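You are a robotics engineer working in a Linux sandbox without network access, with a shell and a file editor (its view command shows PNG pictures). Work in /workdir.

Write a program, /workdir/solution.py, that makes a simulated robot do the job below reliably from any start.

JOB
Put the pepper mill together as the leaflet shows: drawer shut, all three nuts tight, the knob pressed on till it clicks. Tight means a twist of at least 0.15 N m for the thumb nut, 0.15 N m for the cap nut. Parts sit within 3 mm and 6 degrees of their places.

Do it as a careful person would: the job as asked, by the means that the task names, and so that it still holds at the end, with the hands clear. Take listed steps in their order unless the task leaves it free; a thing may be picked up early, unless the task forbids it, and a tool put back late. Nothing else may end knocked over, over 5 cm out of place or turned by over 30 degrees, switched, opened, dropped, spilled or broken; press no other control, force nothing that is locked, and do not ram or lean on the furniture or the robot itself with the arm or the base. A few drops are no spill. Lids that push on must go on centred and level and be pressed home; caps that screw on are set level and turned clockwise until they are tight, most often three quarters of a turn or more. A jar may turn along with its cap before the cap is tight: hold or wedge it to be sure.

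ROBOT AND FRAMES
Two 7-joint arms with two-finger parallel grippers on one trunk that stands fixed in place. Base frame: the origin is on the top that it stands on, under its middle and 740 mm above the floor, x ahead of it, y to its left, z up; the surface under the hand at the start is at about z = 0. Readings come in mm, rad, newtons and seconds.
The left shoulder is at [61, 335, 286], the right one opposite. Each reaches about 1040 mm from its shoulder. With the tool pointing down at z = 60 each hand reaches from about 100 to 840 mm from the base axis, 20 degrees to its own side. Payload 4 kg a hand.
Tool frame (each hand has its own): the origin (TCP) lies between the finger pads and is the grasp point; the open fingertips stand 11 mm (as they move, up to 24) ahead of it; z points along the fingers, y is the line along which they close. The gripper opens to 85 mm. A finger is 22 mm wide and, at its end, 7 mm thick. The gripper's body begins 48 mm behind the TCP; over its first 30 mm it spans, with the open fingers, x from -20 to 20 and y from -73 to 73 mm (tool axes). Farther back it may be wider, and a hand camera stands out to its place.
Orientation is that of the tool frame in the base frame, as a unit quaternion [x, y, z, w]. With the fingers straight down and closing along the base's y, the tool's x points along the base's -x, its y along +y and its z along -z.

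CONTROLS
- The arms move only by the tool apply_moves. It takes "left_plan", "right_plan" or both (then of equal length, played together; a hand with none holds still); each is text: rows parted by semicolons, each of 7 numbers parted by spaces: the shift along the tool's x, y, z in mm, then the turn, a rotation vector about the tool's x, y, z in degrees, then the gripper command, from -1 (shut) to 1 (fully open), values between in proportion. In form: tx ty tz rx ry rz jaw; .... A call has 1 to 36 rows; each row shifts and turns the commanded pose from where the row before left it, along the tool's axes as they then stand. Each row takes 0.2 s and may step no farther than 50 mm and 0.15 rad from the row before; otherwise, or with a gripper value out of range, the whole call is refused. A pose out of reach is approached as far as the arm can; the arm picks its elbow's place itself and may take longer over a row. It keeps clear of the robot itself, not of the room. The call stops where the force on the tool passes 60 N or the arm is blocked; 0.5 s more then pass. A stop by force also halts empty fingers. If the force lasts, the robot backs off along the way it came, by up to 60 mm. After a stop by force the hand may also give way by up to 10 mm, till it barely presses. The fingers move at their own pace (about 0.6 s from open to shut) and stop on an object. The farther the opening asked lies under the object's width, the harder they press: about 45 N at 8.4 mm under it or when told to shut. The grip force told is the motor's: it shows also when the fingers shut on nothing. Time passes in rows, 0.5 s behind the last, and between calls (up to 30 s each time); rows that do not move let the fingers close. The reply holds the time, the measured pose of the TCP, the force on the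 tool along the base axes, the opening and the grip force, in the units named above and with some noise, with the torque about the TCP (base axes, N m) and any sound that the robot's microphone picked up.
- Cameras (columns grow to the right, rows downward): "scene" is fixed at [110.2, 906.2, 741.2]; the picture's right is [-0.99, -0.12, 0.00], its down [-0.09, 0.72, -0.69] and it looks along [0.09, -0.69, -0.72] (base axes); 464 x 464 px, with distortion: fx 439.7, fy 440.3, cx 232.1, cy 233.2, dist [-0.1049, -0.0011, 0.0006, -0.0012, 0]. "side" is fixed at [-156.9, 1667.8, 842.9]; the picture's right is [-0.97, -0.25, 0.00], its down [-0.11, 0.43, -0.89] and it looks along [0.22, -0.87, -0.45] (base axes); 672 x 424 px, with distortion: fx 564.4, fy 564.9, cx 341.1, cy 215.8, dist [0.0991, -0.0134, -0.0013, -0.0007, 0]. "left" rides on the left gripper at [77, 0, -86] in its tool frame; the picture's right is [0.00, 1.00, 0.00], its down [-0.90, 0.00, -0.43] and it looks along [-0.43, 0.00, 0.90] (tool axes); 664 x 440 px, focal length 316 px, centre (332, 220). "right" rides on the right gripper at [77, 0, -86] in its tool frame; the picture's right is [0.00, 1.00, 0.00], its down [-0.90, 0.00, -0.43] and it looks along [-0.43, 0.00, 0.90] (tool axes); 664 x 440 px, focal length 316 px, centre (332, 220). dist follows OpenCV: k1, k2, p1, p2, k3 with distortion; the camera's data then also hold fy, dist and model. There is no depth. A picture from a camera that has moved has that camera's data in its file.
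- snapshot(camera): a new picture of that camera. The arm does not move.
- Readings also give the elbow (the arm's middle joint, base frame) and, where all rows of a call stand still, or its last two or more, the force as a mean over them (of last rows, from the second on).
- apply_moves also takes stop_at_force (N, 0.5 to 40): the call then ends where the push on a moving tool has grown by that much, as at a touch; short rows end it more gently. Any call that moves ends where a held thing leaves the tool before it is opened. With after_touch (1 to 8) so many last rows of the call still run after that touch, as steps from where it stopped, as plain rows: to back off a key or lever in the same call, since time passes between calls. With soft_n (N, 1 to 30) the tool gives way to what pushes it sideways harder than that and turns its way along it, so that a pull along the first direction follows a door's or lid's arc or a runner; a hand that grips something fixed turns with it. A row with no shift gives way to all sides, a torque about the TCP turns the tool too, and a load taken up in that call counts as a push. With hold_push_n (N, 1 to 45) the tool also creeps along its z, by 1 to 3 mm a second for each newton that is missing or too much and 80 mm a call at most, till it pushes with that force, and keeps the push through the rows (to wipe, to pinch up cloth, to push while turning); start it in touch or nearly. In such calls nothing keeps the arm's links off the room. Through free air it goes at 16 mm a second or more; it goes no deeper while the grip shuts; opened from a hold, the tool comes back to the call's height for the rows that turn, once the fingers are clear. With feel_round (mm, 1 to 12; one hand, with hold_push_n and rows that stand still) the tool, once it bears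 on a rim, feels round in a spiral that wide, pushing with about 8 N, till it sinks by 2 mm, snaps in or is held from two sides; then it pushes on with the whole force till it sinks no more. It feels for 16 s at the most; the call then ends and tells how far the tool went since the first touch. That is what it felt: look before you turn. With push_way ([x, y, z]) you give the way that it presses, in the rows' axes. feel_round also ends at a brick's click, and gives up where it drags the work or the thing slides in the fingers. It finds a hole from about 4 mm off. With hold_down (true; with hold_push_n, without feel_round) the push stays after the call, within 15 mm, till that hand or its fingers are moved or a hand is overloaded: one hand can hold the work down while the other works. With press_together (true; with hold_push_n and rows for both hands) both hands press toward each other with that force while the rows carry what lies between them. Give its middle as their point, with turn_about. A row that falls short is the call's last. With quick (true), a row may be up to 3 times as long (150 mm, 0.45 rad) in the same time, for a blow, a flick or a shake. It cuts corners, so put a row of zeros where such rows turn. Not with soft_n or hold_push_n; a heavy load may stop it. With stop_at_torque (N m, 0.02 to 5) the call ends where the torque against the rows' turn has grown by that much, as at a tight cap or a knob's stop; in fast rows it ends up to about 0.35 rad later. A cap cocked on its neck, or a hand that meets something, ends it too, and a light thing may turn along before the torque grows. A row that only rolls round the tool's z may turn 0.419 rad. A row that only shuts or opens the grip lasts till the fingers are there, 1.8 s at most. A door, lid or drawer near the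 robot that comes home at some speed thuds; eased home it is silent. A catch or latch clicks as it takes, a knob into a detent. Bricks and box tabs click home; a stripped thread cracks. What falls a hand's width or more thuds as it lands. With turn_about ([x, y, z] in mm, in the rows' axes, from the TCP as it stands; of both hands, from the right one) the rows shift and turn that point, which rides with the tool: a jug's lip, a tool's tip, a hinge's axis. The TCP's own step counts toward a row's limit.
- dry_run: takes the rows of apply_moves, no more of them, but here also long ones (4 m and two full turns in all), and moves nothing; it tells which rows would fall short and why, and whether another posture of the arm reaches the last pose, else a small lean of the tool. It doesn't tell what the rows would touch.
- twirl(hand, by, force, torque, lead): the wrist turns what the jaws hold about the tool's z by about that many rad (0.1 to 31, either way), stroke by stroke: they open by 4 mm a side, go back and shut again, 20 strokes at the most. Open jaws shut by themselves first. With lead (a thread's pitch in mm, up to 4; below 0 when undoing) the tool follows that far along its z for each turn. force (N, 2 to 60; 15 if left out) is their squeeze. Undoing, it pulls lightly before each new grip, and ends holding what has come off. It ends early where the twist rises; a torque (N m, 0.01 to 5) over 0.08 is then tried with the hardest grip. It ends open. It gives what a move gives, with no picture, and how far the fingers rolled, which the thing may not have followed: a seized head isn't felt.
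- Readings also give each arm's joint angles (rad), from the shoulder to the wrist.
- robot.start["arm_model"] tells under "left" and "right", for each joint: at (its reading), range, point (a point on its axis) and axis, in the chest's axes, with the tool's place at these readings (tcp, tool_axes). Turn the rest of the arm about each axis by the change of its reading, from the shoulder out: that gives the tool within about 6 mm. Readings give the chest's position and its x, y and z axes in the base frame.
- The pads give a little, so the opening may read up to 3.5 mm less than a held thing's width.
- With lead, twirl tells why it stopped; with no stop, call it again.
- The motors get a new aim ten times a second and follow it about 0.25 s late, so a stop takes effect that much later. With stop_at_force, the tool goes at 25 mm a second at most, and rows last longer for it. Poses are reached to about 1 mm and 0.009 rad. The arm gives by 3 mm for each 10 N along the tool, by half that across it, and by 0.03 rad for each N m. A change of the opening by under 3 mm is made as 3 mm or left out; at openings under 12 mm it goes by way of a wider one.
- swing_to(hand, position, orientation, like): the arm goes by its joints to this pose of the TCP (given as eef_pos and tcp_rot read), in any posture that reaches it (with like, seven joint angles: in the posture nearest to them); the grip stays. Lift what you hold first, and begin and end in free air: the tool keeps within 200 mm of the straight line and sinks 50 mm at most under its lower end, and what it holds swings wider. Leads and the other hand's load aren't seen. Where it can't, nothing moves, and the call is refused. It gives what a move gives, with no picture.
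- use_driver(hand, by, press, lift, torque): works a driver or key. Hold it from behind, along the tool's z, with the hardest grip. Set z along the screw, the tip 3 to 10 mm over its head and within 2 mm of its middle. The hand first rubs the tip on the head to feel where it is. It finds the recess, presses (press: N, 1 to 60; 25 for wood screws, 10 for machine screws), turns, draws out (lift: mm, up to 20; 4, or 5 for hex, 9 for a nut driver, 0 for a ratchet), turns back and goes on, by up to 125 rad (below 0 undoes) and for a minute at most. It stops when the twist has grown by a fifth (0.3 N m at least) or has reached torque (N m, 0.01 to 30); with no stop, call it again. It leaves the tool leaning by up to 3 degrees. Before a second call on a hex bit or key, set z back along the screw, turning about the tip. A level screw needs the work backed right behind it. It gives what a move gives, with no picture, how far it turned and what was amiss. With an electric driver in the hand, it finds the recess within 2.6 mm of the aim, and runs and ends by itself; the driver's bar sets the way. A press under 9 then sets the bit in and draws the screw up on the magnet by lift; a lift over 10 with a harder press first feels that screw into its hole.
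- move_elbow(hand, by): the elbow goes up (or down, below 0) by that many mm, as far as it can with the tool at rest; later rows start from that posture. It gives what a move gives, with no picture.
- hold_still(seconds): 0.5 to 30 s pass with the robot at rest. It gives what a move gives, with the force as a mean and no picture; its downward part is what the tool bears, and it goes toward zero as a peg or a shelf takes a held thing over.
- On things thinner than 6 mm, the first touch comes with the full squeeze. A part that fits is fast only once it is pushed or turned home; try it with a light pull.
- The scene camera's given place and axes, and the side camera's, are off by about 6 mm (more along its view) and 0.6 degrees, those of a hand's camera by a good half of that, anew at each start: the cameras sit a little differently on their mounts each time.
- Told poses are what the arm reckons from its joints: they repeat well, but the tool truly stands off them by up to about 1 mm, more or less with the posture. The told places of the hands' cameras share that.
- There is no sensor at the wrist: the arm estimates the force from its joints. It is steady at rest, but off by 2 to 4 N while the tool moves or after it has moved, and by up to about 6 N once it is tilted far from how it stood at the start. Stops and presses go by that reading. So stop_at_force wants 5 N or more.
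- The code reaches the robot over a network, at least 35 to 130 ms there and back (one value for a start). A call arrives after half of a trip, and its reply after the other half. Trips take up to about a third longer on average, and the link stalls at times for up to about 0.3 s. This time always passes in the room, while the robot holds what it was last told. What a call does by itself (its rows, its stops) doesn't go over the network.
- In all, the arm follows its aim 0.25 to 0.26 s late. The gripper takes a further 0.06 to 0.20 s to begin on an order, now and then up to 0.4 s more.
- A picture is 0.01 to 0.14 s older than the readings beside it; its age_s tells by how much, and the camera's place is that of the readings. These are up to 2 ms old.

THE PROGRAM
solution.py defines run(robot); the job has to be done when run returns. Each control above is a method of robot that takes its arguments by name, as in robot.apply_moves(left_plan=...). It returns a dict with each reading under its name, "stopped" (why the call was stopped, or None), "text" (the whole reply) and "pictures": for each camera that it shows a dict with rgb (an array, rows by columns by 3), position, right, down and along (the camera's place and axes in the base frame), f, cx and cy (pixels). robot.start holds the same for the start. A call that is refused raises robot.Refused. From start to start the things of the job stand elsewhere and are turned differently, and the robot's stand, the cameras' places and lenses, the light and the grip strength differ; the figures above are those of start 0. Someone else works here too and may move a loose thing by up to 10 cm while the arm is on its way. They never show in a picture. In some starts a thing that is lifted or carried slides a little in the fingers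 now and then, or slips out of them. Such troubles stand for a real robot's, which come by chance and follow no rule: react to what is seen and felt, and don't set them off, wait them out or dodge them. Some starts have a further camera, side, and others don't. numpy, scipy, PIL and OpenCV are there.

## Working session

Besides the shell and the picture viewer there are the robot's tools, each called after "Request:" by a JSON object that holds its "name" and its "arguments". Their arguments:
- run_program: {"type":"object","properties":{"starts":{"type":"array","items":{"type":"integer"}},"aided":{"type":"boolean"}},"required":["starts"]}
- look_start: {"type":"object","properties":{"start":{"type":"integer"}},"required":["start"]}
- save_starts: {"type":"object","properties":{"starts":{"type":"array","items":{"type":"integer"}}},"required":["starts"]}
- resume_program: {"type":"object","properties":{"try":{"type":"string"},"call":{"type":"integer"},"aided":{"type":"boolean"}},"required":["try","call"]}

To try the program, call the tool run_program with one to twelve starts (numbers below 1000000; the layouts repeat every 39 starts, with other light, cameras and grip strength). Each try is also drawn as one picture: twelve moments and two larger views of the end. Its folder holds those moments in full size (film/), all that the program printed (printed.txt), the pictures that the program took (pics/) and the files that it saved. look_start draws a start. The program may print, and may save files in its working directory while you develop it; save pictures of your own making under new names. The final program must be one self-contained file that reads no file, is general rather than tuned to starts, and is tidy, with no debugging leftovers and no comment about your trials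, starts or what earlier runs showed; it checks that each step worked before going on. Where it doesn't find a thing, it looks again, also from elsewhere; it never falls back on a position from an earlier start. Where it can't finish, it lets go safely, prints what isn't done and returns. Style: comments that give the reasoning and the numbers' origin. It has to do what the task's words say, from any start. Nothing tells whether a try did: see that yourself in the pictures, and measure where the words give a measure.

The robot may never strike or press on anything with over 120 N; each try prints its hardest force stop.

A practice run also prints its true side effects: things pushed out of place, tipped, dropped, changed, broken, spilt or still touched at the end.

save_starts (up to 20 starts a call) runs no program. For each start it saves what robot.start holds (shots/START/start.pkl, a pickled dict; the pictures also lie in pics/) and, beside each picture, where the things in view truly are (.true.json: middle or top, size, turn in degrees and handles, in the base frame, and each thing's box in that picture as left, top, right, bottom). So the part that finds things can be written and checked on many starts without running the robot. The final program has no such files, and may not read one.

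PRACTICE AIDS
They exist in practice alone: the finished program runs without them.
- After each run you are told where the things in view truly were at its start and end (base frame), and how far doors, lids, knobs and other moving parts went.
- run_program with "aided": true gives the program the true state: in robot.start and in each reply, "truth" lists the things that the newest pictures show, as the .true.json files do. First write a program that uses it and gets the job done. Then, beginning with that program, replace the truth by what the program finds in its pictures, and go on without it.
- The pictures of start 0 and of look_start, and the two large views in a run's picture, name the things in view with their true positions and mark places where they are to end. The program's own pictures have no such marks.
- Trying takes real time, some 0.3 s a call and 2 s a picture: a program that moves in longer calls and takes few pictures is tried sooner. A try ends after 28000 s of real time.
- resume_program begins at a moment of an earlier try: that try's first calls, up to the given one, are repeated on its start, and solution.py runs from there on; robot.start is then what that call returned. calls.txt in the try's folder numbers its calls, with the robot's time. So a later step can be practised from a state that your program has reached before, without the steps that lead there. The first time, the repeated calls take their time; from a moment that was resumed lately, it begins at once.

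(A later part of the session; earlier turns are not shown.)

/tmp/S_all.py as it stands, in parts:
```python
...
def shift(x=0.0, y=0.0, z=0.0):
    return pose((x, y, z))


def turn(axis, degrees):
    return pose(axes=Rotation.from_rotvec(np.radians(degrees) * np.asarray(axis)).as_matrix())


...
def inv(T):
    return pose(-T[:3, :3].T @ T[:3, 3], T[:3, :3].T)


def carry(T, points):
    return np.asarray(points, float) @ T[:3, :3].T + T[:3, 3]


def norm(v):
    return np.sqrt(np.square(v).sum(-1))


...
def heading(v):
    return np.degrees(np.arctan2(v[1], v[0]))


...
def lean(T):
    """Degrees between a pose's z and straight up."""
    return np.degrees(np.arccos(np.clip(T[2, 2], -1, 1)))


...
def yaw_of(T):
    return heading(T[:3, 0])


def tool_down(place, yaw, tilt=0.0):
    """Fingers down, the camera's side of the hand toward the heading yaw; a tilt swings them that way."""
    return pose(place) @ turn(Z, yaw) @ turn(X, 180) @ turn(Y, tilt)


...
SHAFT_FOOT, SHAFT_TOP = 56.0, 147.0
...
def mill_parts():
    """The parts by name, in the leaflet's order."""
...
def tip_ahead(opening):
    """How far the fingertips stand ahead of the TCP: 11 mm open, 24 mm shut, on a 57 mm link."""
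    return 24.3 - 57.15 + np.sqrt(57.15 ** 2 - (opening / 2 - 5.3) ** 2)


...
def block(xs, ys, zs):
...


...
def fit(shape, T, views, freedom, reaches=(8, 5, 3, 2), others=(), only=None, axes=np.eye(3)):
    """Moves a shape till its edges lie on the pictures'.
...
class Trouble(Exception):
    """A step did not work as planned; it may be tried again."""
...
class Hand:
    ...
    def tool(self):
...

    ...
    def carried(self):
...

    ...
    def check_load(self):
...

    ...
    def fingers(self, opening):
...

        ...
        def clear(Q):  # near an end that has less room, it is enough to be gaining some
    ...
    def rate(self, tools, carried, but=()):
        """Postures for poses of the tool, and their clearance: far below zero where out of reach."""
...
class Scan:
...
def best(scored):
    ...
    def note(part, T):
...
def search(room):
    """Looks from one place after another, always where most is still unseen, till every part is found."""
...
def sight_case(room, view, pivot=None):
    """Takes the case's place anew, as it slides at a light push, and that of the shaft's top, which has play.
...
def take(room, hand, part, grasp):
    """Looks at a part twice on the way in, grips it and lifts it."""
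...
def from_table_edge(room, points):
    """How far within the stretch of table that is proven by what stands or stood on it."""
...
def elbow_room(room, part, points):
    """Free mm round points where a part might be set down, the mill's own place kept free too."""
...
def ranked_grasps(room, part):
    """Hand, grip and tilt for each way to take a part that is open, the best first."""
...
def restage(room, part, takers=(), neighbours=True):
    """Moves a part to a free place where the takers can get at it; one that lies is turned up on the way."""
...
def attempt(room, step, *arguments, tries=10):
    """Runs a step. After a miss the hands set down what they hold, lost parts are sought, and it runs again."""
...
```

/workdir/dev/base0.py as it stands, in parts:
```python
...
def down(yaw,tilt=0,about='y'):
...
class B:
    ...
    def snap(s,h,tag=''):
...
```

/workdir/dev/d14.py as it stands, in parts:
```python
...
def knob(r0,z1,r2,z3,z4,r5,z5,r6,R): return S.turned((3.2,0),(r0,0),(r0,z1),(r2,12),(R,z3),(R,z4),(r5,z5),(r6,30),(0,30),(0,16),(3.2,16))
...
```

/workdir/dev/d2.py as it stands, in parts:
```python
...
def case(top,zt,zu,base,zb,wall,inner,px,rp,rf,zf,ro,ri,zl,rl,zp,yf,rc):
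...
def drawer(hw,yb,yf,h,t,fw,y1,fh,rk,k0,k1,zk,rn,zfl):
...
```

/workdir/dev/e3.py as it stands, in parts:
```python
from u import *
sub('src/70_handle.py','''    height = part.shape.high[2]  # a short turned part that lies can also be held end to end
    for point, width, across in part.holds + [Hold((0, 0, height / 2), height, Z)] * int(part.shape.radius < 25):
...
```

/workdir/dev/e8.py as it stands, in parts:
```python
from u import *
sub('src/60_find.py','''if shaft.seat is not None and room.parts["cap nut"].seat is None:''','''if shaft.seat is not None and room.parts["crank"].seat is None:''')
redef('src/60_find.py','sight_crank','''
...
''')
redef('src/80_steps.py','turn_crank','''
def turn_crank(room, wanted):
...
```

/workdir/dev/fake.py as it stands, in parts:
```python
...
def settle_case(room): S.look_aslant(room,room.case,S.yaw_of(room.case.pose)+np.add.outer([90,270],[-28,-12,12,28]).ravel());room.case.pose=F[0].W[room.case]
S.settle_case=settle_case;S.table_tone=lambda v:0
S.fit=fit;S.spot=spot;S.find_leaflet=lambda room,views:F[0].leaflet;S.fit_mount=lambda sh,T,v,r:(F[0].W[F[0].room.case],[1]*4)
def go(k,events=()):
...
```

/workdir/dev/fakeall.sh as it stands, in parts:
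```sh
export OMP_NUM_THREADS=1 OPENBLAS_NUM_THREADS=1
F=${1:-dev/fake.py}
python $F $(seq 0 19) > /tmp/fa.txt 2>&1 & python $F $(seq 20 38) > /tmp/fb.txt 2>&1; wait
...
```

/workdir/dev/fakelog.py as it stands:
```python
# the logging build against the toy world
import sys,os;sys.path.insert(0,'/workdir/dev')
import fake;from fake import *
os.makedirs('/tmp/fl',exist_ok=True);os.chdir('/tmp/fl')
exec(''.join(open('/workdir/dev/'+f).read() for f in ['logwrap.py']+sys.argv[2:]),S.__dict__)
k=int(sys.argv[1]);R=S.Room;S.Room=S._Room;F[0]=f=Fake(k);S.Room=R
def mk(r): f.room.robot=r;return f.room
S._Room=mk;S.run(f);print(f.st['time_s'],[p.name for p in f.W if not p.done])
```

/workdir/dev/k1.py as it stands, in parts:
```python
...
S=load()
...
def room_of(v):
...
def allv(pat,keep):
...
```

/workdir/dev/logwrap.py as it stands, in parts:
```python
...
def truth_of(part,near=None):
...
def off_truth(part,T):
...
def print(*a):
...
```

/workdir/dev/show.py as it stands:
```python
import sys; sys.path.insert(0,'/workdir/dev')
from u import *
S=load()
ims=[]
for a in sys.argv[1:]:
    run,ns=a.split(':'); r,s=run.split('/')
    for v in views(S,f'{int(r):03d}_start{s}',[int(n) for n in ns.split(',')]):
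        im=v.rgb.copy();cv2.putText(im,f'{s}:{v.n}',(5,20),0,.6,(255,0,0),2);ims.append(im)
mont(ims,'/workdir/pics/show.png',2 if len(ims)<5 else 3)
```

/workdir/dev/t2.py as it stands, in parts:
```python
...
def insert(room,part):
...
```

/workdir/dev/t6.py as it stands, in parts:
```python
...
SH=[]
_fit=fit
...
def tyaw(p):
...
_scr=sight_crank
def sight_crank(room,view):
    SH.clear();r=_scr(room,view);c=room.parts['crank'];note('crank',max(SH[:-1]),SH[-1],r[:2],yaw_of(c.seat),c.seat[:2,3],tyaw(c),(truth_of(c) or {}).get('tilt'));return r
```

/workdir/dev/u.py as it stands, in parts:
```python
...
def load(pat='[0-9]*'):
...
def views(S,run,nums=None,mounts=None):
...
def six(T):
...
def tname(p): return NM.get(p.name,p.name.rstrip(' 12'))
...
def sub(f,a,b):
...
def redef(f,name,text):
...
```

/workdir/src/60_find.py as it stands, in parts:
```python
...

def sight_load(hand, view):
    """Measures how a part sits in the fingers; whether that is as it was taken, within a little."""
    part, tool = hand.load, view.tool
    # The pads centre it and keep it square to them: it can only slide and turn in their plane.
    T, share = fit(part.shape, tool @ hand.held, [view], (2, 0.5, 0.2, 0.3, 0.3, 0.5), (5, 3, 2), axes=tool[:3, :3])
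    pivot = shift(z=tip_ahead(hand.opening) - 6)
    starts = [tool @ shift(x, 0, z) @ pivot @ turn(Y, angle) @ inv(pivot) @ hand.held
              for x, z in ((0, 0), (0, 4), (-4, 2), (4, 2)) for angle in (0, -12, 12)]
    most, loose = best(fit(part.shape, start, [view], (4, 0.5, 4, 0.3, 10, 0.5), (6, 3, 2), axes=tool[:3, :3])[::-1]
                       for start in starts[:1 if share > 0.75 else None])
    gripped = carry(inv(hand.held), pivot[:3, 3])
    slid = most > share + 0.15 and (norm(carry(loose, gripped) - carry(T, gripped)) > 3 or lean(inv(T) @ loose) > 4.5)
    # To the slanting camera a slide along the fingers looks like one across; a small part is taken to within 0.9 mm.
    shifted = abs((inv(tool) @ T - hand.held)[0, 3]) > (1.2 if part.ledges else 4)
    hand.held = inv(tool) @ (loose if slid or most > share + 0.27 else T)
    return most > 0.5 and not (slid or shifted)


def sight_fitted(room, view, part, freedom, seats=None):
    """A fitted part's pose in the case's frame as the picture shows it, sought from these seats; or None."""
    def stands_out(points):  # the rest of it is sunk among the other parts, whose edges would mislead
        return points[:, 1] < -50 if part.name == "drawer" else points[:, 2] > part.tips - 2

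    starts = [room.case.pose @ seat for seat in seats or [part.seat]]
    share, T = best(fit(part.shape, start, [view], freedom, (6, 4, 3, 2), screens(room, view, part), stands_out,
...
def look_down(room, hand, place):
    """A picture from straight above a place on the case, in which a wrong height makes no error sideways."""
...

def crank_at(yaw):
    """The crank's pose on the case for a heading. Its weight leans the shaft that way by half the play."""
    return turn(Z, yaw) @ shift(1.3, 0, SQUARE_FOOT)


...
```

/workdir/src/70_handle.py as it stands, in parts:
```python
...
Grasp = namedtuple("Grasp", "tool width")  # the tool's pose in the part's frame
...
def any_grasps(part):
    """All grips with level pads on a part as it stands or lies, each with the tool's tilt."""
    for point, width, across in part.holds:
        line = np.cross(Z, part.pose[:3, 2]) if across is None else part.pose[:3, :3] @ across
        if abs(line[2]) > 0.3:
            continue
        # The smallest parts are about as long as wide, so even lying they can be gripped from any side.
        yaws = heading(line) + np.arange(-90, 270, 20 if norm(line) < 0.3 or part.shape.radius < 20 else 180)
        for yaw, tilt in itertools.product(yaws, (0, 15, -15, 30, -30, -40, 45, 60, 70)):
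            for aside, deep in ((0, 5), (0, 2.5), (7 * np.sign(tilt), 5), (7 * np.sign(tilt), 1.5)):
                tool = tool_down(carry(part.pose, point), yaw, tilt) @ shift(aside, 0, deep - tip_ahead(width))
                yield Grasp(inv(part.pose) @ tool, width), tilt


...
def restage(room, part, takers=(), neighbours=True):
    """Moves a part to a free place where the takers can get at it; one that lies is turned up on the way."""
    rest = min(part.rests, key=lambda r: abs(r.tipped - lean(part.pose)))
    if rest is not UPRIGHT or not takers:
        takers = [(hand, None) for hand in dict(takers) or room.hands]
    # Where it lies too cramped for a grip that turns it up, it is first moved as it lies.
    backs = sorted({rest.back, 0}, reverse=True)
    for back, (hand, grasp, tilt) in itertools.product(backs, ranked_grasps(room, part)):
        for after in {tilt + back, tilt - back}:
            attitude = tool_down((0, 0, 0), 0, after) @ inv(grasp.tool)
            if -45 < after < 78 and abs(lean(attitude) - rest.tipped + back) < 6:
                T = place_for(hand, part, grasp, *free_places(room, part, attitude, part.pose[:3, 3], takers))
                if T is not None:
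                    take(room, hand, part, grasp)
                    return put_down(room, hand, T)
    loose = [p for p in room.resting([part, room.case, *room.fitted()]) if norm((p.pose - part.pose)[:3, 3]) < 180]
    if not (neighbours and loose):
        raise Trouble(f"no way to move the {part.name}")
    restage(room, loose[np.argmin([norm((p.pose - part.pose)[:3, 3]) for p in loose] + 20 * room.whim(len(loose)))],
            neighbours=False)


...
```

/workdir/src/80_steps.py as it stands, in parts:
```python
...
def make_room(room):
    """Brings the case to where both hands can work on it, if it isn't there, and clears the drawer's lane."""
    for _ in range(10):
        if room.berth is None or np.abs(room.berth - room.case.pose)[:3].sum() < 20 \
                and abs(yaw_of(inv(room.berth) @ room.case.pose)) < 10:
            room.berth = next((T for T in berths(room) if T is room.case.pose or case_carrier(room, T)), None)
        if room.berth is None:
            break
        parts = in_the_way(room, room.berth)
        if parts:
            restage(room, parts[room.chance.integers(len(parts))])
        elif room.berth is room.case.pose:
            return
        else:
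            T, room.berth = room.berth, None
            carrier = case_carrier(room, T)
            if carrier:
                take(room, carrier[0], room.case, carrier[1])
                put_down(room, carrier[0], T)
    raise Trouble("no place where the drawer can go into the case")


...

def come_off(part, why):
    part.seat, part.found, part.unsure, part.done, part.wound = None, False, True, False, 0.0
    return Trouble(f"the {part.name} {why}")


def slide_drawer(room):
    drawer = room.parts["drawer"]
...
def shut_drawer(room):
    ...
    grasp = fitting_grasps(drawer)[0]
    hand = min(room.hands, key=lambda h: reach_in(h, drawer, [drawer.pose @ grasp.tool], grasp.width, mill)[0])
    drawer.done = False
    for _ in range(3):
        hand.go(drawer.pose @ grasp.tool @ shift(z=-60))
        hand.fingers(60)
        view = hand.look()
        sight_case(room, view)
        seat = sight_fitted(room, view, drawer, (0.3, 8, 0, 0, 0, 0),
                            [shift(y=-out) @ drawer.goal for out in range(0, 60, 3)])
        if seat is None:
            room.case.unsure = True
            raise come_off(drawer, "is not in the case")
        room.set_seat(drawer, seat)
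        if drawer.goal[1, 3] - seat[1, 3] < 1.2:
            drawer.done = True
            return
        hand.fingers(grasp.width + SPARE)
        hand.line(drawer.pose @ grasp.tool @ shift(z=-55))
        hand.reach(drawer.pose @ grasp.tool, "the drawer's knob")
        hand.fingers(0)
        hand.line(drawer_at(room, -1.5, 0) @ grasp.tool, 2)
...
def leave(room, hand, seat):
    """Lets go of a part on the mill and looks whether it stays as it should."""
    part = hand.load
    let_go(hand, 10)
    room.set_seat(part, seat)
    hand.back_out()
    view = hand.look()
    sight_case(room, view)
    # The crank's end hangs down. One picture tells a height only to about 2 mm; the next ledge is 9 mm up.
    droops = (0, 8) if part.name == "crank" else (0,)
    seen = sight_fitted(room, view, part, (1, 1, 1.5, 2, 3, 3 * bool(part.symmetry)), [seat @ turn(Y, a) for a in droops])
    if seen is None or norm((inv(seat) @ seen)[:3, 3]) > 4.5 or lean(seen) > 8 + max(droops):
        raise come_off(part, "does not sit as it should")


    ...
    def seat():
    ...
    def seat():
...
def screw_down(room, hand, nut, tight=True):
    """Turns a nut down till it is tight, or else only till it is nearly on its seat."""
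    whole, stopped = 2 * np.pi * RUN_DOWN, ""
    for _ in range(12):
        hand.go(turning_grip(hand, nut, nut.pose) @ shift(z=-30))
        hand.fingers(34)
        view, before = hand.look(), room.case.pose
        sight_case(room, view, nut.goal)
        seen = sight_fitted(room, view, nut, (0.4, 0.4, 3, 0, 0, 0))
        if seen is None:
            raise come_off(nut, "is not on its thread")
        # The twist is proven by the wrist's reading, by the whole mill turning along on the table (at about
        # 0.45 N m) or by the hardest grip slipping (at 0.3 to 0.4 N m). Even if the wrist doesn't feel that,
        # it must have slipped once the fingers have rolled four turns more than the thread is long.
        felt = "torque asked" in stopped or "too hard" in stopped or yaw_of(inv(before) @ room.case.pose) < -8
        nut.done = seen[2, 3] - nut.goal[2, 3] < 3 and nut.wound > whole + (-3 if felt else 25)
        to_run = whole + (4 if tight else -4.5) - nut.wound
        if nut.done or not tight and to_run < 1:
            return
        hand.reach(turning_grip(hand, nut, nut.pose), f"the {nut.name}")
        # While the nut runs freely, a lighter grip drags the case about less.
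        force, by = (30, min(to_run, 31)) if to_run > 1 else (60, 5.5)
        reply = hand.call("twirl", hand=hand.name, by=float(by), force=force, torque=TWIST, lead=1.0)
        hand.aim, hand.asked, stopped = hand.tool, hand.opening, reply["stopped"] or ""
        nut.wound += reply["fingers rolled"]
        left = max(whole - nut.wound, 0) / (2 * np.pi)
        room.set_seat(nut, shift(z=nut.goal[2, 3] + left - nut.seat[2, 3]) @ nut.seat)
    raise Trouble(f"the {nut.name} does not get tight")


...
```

View /workdir/pics/k.png

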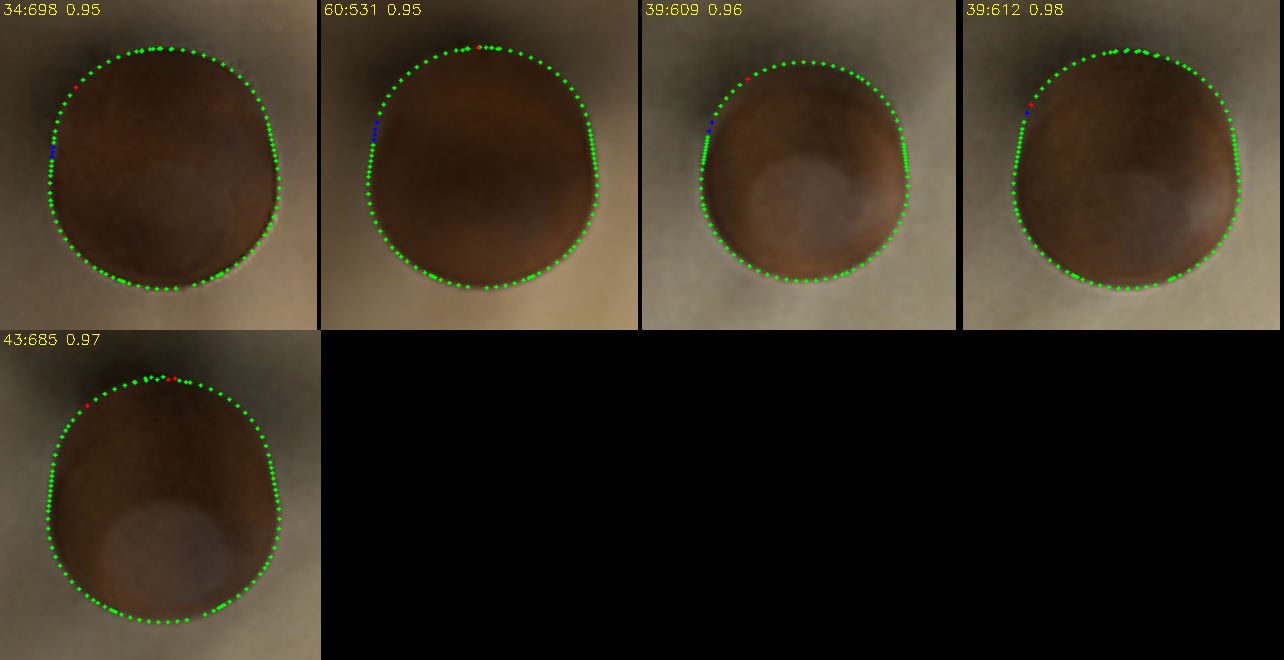

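```bash
cd /workdir/dev; cat > k6.py <<'E'
from k1 import *
for v in views(S,'013_start56',[116,121,181]):
    room=room_of(v);hand=[h for h in room.hands if h.load][0];part=hand.load;tool=v.tool
    pivot = S.shift(z=S.tip_ahead(hand.opening) - 6)
    t=[t for t in v.P['truth'] if t['name']=='mill drawer'][0];print(v.n,t['tilt'])
    for x,z in ((0, 0), (0, 4), (-4, 2), (4, 2)):
        row=[]
        for a in range(-12,13,3):
            T,s=S.fit(part.shape,tool@S.shift(x,0,z)@pivot@S.turn(S.Y,a)@S.inv(pivot)@hand.held,[v],(4,.5,4,.3,10,.5),(6,3,2),axes=tool[:3,:3]);row.append('%.2f/%.0f'%(s,S.lean(T)))
        print('  ',x,z,*row)
vs=views(S,'013_start56');v=vs[-1];room=room_of(v)
for p in room.parts.values(): print(p.name,six(S.inv(room.case.pose)@p.pose),p.found)
print(six(room.case.pose),six(room.leaflet),six(room.parts['spacer'].pose))
E
python3 k6.py; python3 show.py 13/56:116,121
```

```text
116 5
   0 0 0.50/3 0.49/3 0.59/2 0.51/3 0.61/0 0.89/5 0.90/5 0.58/6 0.39/12
   0 4 0.45/12 0.49/11 0.56/3 0.59/3 0.59/0 0.67/2 0.45/6 0.41/9 0.38/12
   -4 2 0.49/11 0.50/7 0.44/3 0.49/3 0.63/0 0.66/4 0.90/5 0.60/7 0.52/9
   4 2 0.56/5 0.65/6 0.64/6 0.59/3 0.60/0 0.70/3 0.41/6 0.31/9 0.35/10
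121 7
   0 0 0.58/10 0.43/3 0.50/0 0.53/3 0.57/1 0.56/4 0.88/7 0.86/7 0.61/9
   0 4 0.50/17 0.49/3 0.56/1 0.61/4 0.54/0 0.71/5 0.58/6 0.45/9 0.42/13
   -4 2 0.49/13 0.44/4 0.45/4 0.55/2 0.56/1 0.55/2 0.89/7 0.89/7 0.61/9
   4 2 0.55/5 0.55/4 0.58/4 0.59/4 0.62/2 0.67/4 0.64/4 0.35/8 0.41/11
181 1
   0 0 0.58/2 0.66/0 0.82/2 0.60/2 0.80/1 0.80/1 0.63/3 0.48/8 0.42/11
   0 4 0.46/10 0.66/4 0.67/6 0.60/2 0.69/2 0.55/2 0.40/6 0.32/8 0.47/13
   -4 2 0.46/5 0.47/4 0.63/0 0.63/2 0.80/1 0.80/1 0.64/3 0.48/7 0.40/12
   4 2 0.54/11 0.59/11 0.66/6 0.65/2 0.66/2 0.53/3 0.42/6 0.42/10 0.42/14
case [0. 0. 0. 0. 0. 0.] True
drawer [  0.09 -21.25  10.    -0.     0.     0.  ] True
ring burr [-0.  0. 58.  0.  0.  0.] True
shaft [-0.7   0.13 56.   -0.   -0.   -0.  ] True
hopper [ 0.  0. 70.  0.  0.  0.] True
bridge [ -0.19   0.08 100.     0.     0.     0.  ] True
thumb nut 1 [ 46.  -0. 110.   0.   0.   0.] True
thumb nut 2 [-46.   0. 110.   0.   0.   0.] True
spacer [-5.56 66.8  -0.   -0.    0.   11.83] True
crank [ 112.3  -326.91    0.      0.      0.     77.07] True
cap nut [  60.   -417.52    0.     -0.      0.     11.83] True
knob [ -64.56 -393.48    0.     -0.      0.     11.83] True
[293.62  24.25   0.     0.    -0.   -11.83] [ 413.24 -170.54    0.      0.     -0.     -0.93] [301.86  90.78  -0.    -0.    -0.     0.  ]
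```

View /workdir/pics/show.png

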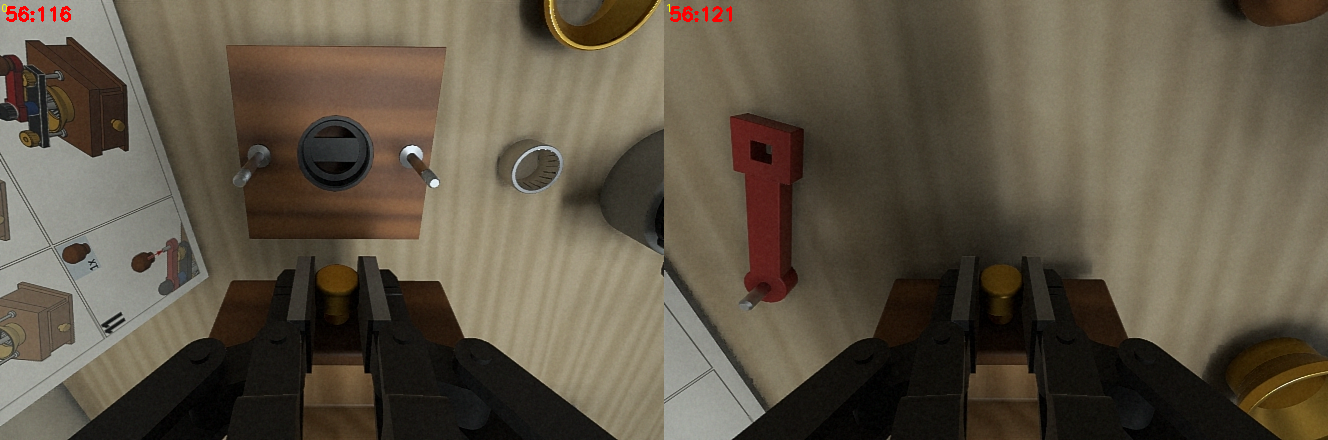

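```bash
cd /workdir/dev; cat > k7.py <<'E'
from k1 import *
for v in allv('01[13]',lambda P:any(l[0]=='drawer' for l in P['loads'].values()) and 'put_down' not in P['stack']):
    room=room_of(v);hand=[h for h in room.hands if h.load][0];part=hand.load;tool=v.tool
    pivot = S.shift(z=S.tip_ahead(hand.opening) - 6)
    t=[t for t in v.P['truth'] if t['name']=='mill drawer']
    row=[]
    for a in np.arange(-3,8,1):
        T,s=S.fit(part.shape,tool@pivot@S.turn(S.Y,a)@S.inv(pivot)@hand.held,[v],(2, 0.5, 0.2, 0.3, 0.3, 0.5),(5,3,2),axes=tool[:3,:3]);row.append(s)
    print(v.s[1:].replace('_start','/'),v.n,'true',t and t[0]['tilt'],'best',np.argmax(row)-3,(np.array(row)*100).astype(int))
E
python3 k7.py
```

```text
11/17 109 true 0 best 0 [51 53 85 86 67 53 44 46 43 42 20]
11/17 114 true 0 best 0 [51 66 88 88 60 64 62 40 49 35 42]
11/20 88 true 0 best 0 [64 71 85 87 50 71 51 45 41 29 23]
11/20 93 true 0 best 1 [71 61 73 89 89 83 78 45 42 33 28]
11/21 61 true 1 best 1 [54 73 67 76 85 53 56 56 50 42 40]
11/21 66 true 0 best 1 [53 57 80 77 91 87 66 56 38 40 37]
11/22 83 true 0 best 1 [64 73 72 83 83 74 74 50 51 36 36]
11/22 88 true 0 best 1 [70 72 74 80 85 77 73 64 46 40 37]
11/24 81 true 0 best -1 [71 70 86 83 68 54 45 48 47 41 26]
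11/24 87 true 0 best 0 [61 74 66 83 76 59 58 42 46 37 41]
11/26 149 true 1 best 0 [56 56 84 84 84 76 55 43 44 36 30]
11/26 154 true 0 best 0 [54 56 75 85 82 72 53 42 38 32 41]
11/28 68 true 0 best 0 [51 50 79 85 82 78 61 41 44 40 23]
11/28 73 true 0 best 1 [51 61 65 90 90 72 49 42 40 39 37]
11/30 101 true 3 best 2 [42 46 50 50 51 82 76 42 48 49 35]
11/30 106 true 0 best 0 [56 63 69 84 84 67 65 46 32 36 33]
11/32 125 true 1 best 0 [59 62 82 90 78 63 63 48 33 38 33]
11/32 130 true 0 best 0 [60 62 79 87 84 75 68 44 35 31 29]
11/33 104 true 0 best -1 [51 65 84 82 52 55 48 39 27 23 26]
11/33 109 true 0 best 0 [57 60 85 87 83 65 56 45 31 27 34]
11/34 103 true 1 best 1 [51 59 81 83 87 56 58 53 29 30 20]
11/34 108 true 0 best 1 [55 58 77 85 88 75 60 47 31 32 29]
11/35 114 true 0 best -1 [69 63 86 84 71 73 55 49 33 34 40]
11/35 120 true 0 best 0 [77 71 81 88 73 71 67 52 49 46 38]
13/32 140 true 1 best 1 [52 69 70 85 87 82 68 54 48 48 35]
13/32 145 true 1 best 1 [51 66 76 84 88 66 75 61 56 32 31]
13/34 111 true 0 best -1 [63 66 88 86 77 55 54 36 36 30 42]
13/34 116 true 0 best 1 [62 54 86 85 90 63 60 39 40 35 24]
13/35 85 true 0 best -1 [71 61 89 87 73 72 50 44 39 37 40]
13/35 91 true 0 best 0 [80 70 78 89 76 71 69 40 43 41 31]
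13/36 81 true 1 best -1 [57 58 82 81 79 44 56 43 34 31 33]
13/36 86 true 0 best 1 [58 64 76 82 85 55 58 47 30 29 38]
13/37 78 true 0 best 0 [45 63 67 84 75 57 53 44 43 31 26]
13/37 83 true 0 best 0 [62 71 70 86 79 76 67 44 37 35 23]
13/39 103 true 1 best 0 [65 55 84 88 62 69 54 37 33 36 39]
13/39 109 true 1 best 0 [61 56 66 87 81 66 62 51 40 44 36]
13/40 123 true 0 best 1 [44 61 81 83 87 59 57 49 36 31 28]
13/40 128 true 0 best 1 [42 49 79 79 84 51 56 46 31 28 23]
13/43 98 true 0 best -1 [57 58 80 72 78 53 44 35 36 32 29]
13/43 103 true 1 best -1 [63 67 86 83 64 62 55 39 39 42 41]
13/45 136 true 0 best 0 [55 56 85 89 63 54 48 45 34 35 35]
13/45 142 true 0 best 0 [55 64 82 85 78 58 50 39 36 31 31]
13/47 91 true 0 best -1 [48 64 85 84 80 68 51 51 41 32 29]
13/47 97 true 0 best 0 [59 70 83 83 71 71 65 48 42 29 43]
13/56 116 true 5 best 4 [48 47 53 51 51 53 71 86 79 68 56]
13/56 121 true 7 best 5 [42 45 50 47 48 58 54 57 86 79 76]
13/56 176 true 2 best 1 [53 57 65 72 81 63 63 60 50 41 40]
13/56 181 true 1 best 1 [57 63 64 62 80 58 66 61 43 39 41]
13/60 62 true 1 best 1 [39 62 82 81 82 50 57 52 36 33 27]
13/60 67 true 1 best 1 [47 48 82 83 84 55 58 41 34 32 29]
```

```bash
cd /workdir/dev; cat > k8.py <<'E'
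from k1 import *
import time
vs=views(S,'013_start56');v=vs[-1];room=room_of(v);sp=room.parts['spacer']
for w in vs:
    for t in w.P['truth']:
        if t['name']=='spacer sleeve': last=(w.n,t['centre'],t['tilt'])
print(last,S.carry(S.inv(room.case.pose),last[1]))
sp.pose=S.shift(*last[1][:2]);t0=time.time()
r=S.ranked_grasps(room,sp);print(len(r),[(h.name,t) for h,g,t in r[:10]],time.time()-t0)
E
python3 k8.py
```

```text
(513, [304.0, 96.0, 9.0], 0) [-4.54 72.35  9.  ]
1 [('left', 70)] 0.5014338493347168
```

```bash
cd /workdir/dev; cat > e20.py <<'E'
from u import *
redef('src/60_find.py','sight_load','''
def sight_load(hand, view):
    """Measures how a part sits in the fingers; whether that is as it was taken, within a little."""
    part, tool, pivot = hand.load, view.tool, shift(z=tip_ahead(hand.opening) - 6)

    def fits(moves, freedom, reaches):
        starts = [tool @ shift(x, 0, z) @ pivot @ turn(Y, angle) @ inv(pivot) @ hand.held for x, z, angle in moves]
        return best(fit(part.shape, start, [view], freedom, reaches, axes=tool[:3, :3])[::-1] for start in starts)

    # The pads centre it and keep it square to them: it can only slide and turn in their plane.
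    # The drawer may sag from its knob. That is made up for, the more so if a fresh grip hasn't helped.
    sags = range(0, min(3 + 2 * hand.room.misses, 9), 2) if part.name == "drawer" else [0]
    share, T = fits([(0, 0, sag) for sag in sags], (2, 0.5, 0.2, 0.3, 0.3, 0.5), (5, 3, 2))
    angles = sorted(range(-18, 19, 3), key=abs) if part.shape.radius > 45 else (0, -12, 12)
    moves = [(x, z, angle) for x, z in ((0, 0), (0, 4), (-4, 2), (4, 2)) for angle in angles]
    most, loose = fits(moves[:1 if share > 0.75 else None], (4, 0.5, 4, 0.3, 10, 0.5), (6, 3, 2))
    gripped = carry(inv(hand.held), pivot[:3, 3])
    slid = most > share + 0.15 and (norm(carry(loose, gripped) - carry(T, gripped)) > 3
                                    or lean(inv(T) @ loose) > (4.5 if part.ledges else 2.5))
    # To the slanting camera a slide along the fingers looks like one across; a small part is taken to within 0.9 mm.
    shifted = abs((inv(tool) @ T - hand.held)[0, 3]) > (1.2 if part.ledges else 4)
    hand.held = inv(tool) @ (loose if slid or most > share + 0.27 else T)
    return most > 0.5 and not (slid or shifted)
''')
sub('src/60_find.py','''def crank_at(yaw):''','''def check_fitted(room, hand, view, part, freedom, seats=None):
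    """As sight_fitted, but a part that doesn't show is looked for from two more places, and then counts as lost."""
    seen, here, opening = sight_fitted(room, view, part, freedom, seats), hand.aim, hand.asked
    for aside in (-60, 45):
        if seen is None:
            view = look_down(room, hand, (part.seat[0, 3], part.seat[1, 3] + aside, SHAFT_TOP + 20))
            seen = sight_fitted(room, view, part, freedom, seats)
            hand.go(here)
            hand.fingers(opening)
    if seen is None:
        part.seat, part.found, part.unsure, part.done, part.wound = None, False, True, False, 0.0
        room.case.unsure = True
        raise Trouble(f"the {part.name} does not sit as it should")
    return seen


def crank_at(yaw):''')
sub('src/80_steps.py','''def come_off(part, why):
    part.seat, part.found, part.unsure, part.done, part.wound = None, False, True, False, 0.0
    return Trouble(f"the {part.name} {why}")


''','')
sub('src/80_steps.py','''        seat = sight_fitted(room, view, drawer, (0.3, 8, 0, 0, 0, 0),
                            [shift(y=-out) @ drawer.goal for out in range(0, 60, 3)])
        if seat is None:
            room.case.unsure = True
            raise come_off(drawer, "is not in the case")
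''','''        seat = check_fitted(room, hand, view, drawer, (0.3, 8, 0, 0, 0, 0),
                            [shift(y=-out) @ drawer.goal for out in range(0, 60, 3)])
''')
sub('src/80_steps.py','''    # The crank's end hangs down. One picture tells a height only to about 2 mm; the next ledge is 9 mm up.
    droops = (0, 8) if part.name == "crank" else (0,)
    seen = sight_fitted(room, view, part, (1, 1, 1.5, 2, 3, 3 * bool(part.symmetry)), [seat @ turn(Y, a) for a in droops])
    if seen is None or norm((inv(seat) @ seen)[:3, 3]) > 4.5 or lean(seen) > 8 + max(droops):
        raise come_off(part, "does not sit as it should")
''','''    # Its height has been felt, which tells it better than a picture does. The crank's end hangs down.
    droops = (0, 5, 10) if part.name == "crank" else (0,)
    check_fitted(room, hand, view, part, (1, 1, 0.5, 1, 1, 3 * bool(part.symmetry)), [seat @ turn(Y, a) for a in droops])
''')
sub('src/80_steps.py','''        seen = sight_fitted(room, view, nut, (0.4, 0.4, 3, 0, 0, 0))
        if seen is None:
            raise come_off(nut, "is not on its thread")
''','''        seen = check_fitted(room, hand, view, nut, (0.4, 0.4, 3, 0, 0, 0))
''')
sub('src/70_handle.py','''        yaws = heading(line) + np.arange(-90, 270, 20 if norm(line) < 0.3 or part.shape.radius < 20 else 180)
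        for yaw, tilt in itertools.product(yaws, (0, 15, -15, 30, -30, -40, 45, 60, 70)):
            for aside, deep in ((0, 5), (0, 2.5), (7 * np.sign(tilt), 5), (7 * np.sign(tilt), 1.5)):
                tool = tool_down(carry(part.pose, point), yaw, tilt) @ shift(aside, 0, deep - tip_ahead(width))
                yield Grasp(inv(part.pose) @ tool, width), tilt
''','''        yaws = heading(line) + np.arange(-90, 270, 15 if norm(line) < 0.3 or part.shape.radius < 20 else 180)
        for yaw, tilt in itertools.product(yaws, (0, 15, -15, 30, -30, -40, 45, 60, 70)):
            # Off the pads' middle, the fingers keep clear of the table or of something close by.
            for aside, deep in ((0, 5), (0, 2.5), (7, 5), (7, 1.5), (-6, 2.5)):
                offset = shift(np.copysign(1, tilt) * aside, 0, deep - tip_ahead(width))
                yield Grasp(inv(part.pose) @ tool_down(carry(part.pose, point), yaw, tilt) @ offset, width), tilt
''')
sub('src/70_handle.py','''    if not (neighbours and loose):
        raise''','''    if not (neighbours and loose):
        part.unsure = True
        raise''')
sub('dev/t6.py',"""    SH.clear();r=_scr(room,view);c=room.parts['crank'];note('crank',max(SH[:-1]),SH[-1],r[:2],yaw_of(c.seat),c.seat[:2,3],tyaw(c),(truth_of(c) or {}).get('tilt'));return r
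""","""    SH.clear();_scr(room,view);c=room.parts['crank'];note('crank',max(SH),yaw_of(c.seat),tyaw(c),(truth_of(c) or {}).get('tilt'))
_st=sight_tip
def sight_tip(room,view,near):
    r=_st(room,view,near);note('tip',r,'off',r-near);return r
""")
sub('dev/fake.py','S.settle_case=settle_case;','S.sight_tip=lambda room,view,near:np.array(near,float);S.settle_case=settle_case;')
E
python3 e20.py; python3 k8.py; python3 - <<'E'
import sys;sys.path.insert(0,'/workdir/dev')
from u import *
S=load()
print({p.name:round(p.shape.radius) for p in S.mill_parts().values()})
E
cd /workdir; time python3 dev/fakelog.py 0 t6.py
```

```text
(513, [304.0, 96.0, 9.0], 0) [-4.54 72.35  9.  ]
5 [('right', -15), ('left', -15), ('right', -30), ('left', -30), ('left', 70)] 1.1332669258117676
{'case': 98, 'drawer': 75, 'ring burr': 23, 'shaft': 67, 'hopper': 38, 'bridge': 58, 'thumb nut 1': 12, 'thumb nut 2': 12, 'spacer': 12, 'crank': 46, 'cap nut': 12, 'knob': 18}
1309.2647037679826 ['case']
real	0m18.839s
user	0m16.012s
sys	0m1.065s
```

```bash
cd /workdir/dev; cat > k9.py <<'E'
from k1 import *
import re,collections
SH=[];_fit=S.fit
def fit(*a,**k): r=_fit(*a,**k);SH.append(round(r[1],2));return r
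S.fit=fit
LG={}
def logged(v):
    if v.s not in LG: LG[v.s]=open(f'/workdir/runs/{v.s}/log.txt').read()
    m=re.search(r'^%d snap.*\n +# load .*?(True|False)'%v.n,LG[v.s],re.M);return m and m[1]=='True'
n=0;D=collections.defaultdict(list)
for v in allv('01[13]',lambda P:P['hand'] in P['loads'] or P['stack'][-1]=='leave'):
    room=room_of(v)
    if v.P['stack'][-1]=='leave':
        p=room.parts[v.P['target']];S.sight_case(room,v);SH.clear()
        r=S.sight_fitted(room,v,p,(1,1,.5,1,1,3*bool(p.symmetry)),[p.seat@S.turn(S.Y,a) for a in ((0,5,10) if p.name=='crank' else (0,))]);D[p.name].append((max(SH),v.s[1:],v.n));continue
    hand=[h for h in room.hands if h.load][0];SH.clear();ok=S.sight_load(hand,v);n+=1
    if ok!=logged(v) or not ok:
        t=[t['tilt'] for t in v.P['truth'] if t['name']==tname(hand.load)];print(v.s,v.n,hand.load.name,ok,'was',logged(v),SH[0],max(SH),t)
print(n)
for k in D: print(k,sorted(D[k])[:3])
E
time python3 k9.py
```

```text
Still running in the background as job /tmp/bash_jobs.1000/9787e3b99d8d (pid 8524).
```

```bash
cd /workdir/dev; cat > t7.py <<'E'
# practice only: tips parts over on purpose, to try the handling of fallen parts
DROPS={41:['ring burr','cap nut','shaft','thumb nut 1','hopper','crank'],42:['knob','spacer','bridge','hopper','cap nut','drawer'],
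       44:['thumb nut 2','crank','knob','ring burr','shaft','spacer'],46:['hopper','shaft','cap nut','bridge','knob','thumb nut 1'],
       48:['crank','thumb nut 1','ring burr','spacer','drawer','knob'],49:['cap nut','knob','hopper','crank','thumb nut 2','ring burr']}
def topple(room,part,state):
    if not state:
        for hand,grasp,tilt in ranked_grasps(room,part):
            if tilt==0: break
        take(room,hand,part,grasp)
        P=(hand.aim@hand.held)[:3,3]
        grid=block(np.arange(50,700,25),np.arange(-600,601,25),[5])
        sc=np.minimum(np.minimum(elbow_room(room,part,grid),from_table_edge(room,grid)+20),90)-norm(grid-P)/15
        for g in grid[np.argsort(-sc)[:30]]:
            tools=[tool_down((*g[:2],70+1.3*part.shape.radius),y,t) for t in room.chance.permutation([55,70,85]) for y in range(0,360,30)]
            Q,gaps=hand.rate(tools,hand.carried())
            if gaps.max()>15: break
        k=np.flatnonzero(gaps>15)[0]
        hand.go(tools[k]);state.append(1);note('DROP',part.name)
        hand.fingers(hand.gripped+12);hand.fingers(0);hand.check_load()
    for _ in range(4):
        if lean(part.pose)<20: return note('DROP done',part.name,*off_truth(part,part.pose))
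        restage(room,part)
    raise Trouble('still lying')
_build=build
def build(room):
    k=int(os.getcwd().split('start')[-1]) if 'start' in os.getcwd() else 41
    if k not in DROPS: return _build(room)
    attempt(room,first_look,tries=2);attempt(room,calibrate)
    for name in DROPS[k]:
        p=room.parts[name]
        try: attempt(room,topple,p,[],tries=5)
        except Stuck as e:
            print(e);del room.parts[name]
            for h in room.hands:
                if h.load: raise
E
cat /tmp/bash_jobs.1000/9787e3b99d8d/stdout; cd /workdir; timeout 400 python3 dev/fakelog.py 0 t6.py t7.py; grep -E "DROP|PRINT|Error" /tmp/fl/log.txt | head -20
```

```text
358.60383225180135 ['case', 'drawer', 'ring burr', 'shaft', 'hopper', 'bridge', 'thumb nut 1', 'thumb nut 2', 'spacer', 'crank', 'cap nut', 'knob']
   # DROP ring burr
   # DROP done ring burr [0.0, 0.0, 0.0] None
   # DROP cap nut
   # DROP done cap nut [0.0, 0.0, 0.0] None
   # DROP shaft
   # DROP done shaft [0.0, 0.0, 0.0] None
   # DROP thumb nut 1
   # DROP done thumb nut 1 [0.0, 0.0, 0.0] None
   # DROP hopper
   # DROP done hopper [0.0, 0.0, 0.0] None
   # DROP crank
   # DROP done crank [0.0, 0.0, 0.0] None
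```

```bash
cat /tmp/bash_jobs.1000/9787e3b99d8d/stdout /tmp/bash_jobs.1000/9787e3b99d8d/stderr
```

```text
011_start24 382 spacer False was False 0.83 0.99 [0]
011_start30 268 thumb nut 1 False was False 0.74 0.97 [0, 0]
011_start30 434 spacer False was False 0.73 1.0 [0]
011_start30 520 cap nut False was True 0.89 0.98 [0]
011_start32 517 cap nut False was False 0.74 0.91 [162]
011_start32 542 cap nut False was True 0.82 0.82 [180]
011_start32 704 cap nut False was False 0.82 0.98 [179]
011_start32 729 cap nut False was False 0.77 0.77 [164]
011_start32 733 cap nut False was False 0.82 0.82 [164]
011_start32 757 cap nut False was False 0.78 0.96 [161]
011_start35 547 knob False was False 0.71 0.87 [0]
011_start35 748 knob False was False 0.72 0.88 [1]
011_start35 778 knob False was False 0.67 0.87 [0]
013_start56 116 drawer False was True 0.52 0.9 [5]
013_start56 121 drawer False was True 0.48 0.89 [7]
633
ring burr [(0.81, '11_start21', 101), (0.83, '13_start37', 138), (0.86, '11_start33', 145)]
shaft [(0.6, '13_start35', 150), (0.61, '13_start45', 213), (0.62, '11_start24', 155)]
hopper [(0.86, '11_start34', 224), (0.87, '11_start21', 171), (0.9, '13_start37', 186)]
bridge [(0.84, '13_start45', 263), (0.86, '11_start24', 208), (0.9, '11_start26', 274)]
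thumb nut 1 [(0.89, '11_start22', 266), (0.89, '11_start35', 252), (0.89, '13_start36', 229)]
thumb nut 2 [(0.9, '11_start34', 321), (0.91, '11_start28', 372), (0.91, '13_start36', 275)]
spacer [(0.73, '13_start36', 343), (0.77, '11_start24', 418), (0.77, '11_start34', 394)]
crank [(0.64, '13_start45', 449), (0.73, '13_start36', 376), (0.75, '11_start33', 477)]
cap nut [(0.74, '13_start36', 429), (0.82, '11_start33', 502), (0.87, '11_start35', 455)]
knob [(0.13, '11_start28', 657), (0.3, '11_start34', 622), (0.62, '11_start26', 706)]

real	14m53.670s
user	10m27.433s
sys	0m2.954s
```

```bash
cd /workdir; cat src/*.py dev/logwrap.py dev/t6.py dev/t7.py > solution.py; python3 -m py_compile solution.py && wc -l solution.py; grep -n "come_off" src/*.py
```

```text
2360 solution.py
```

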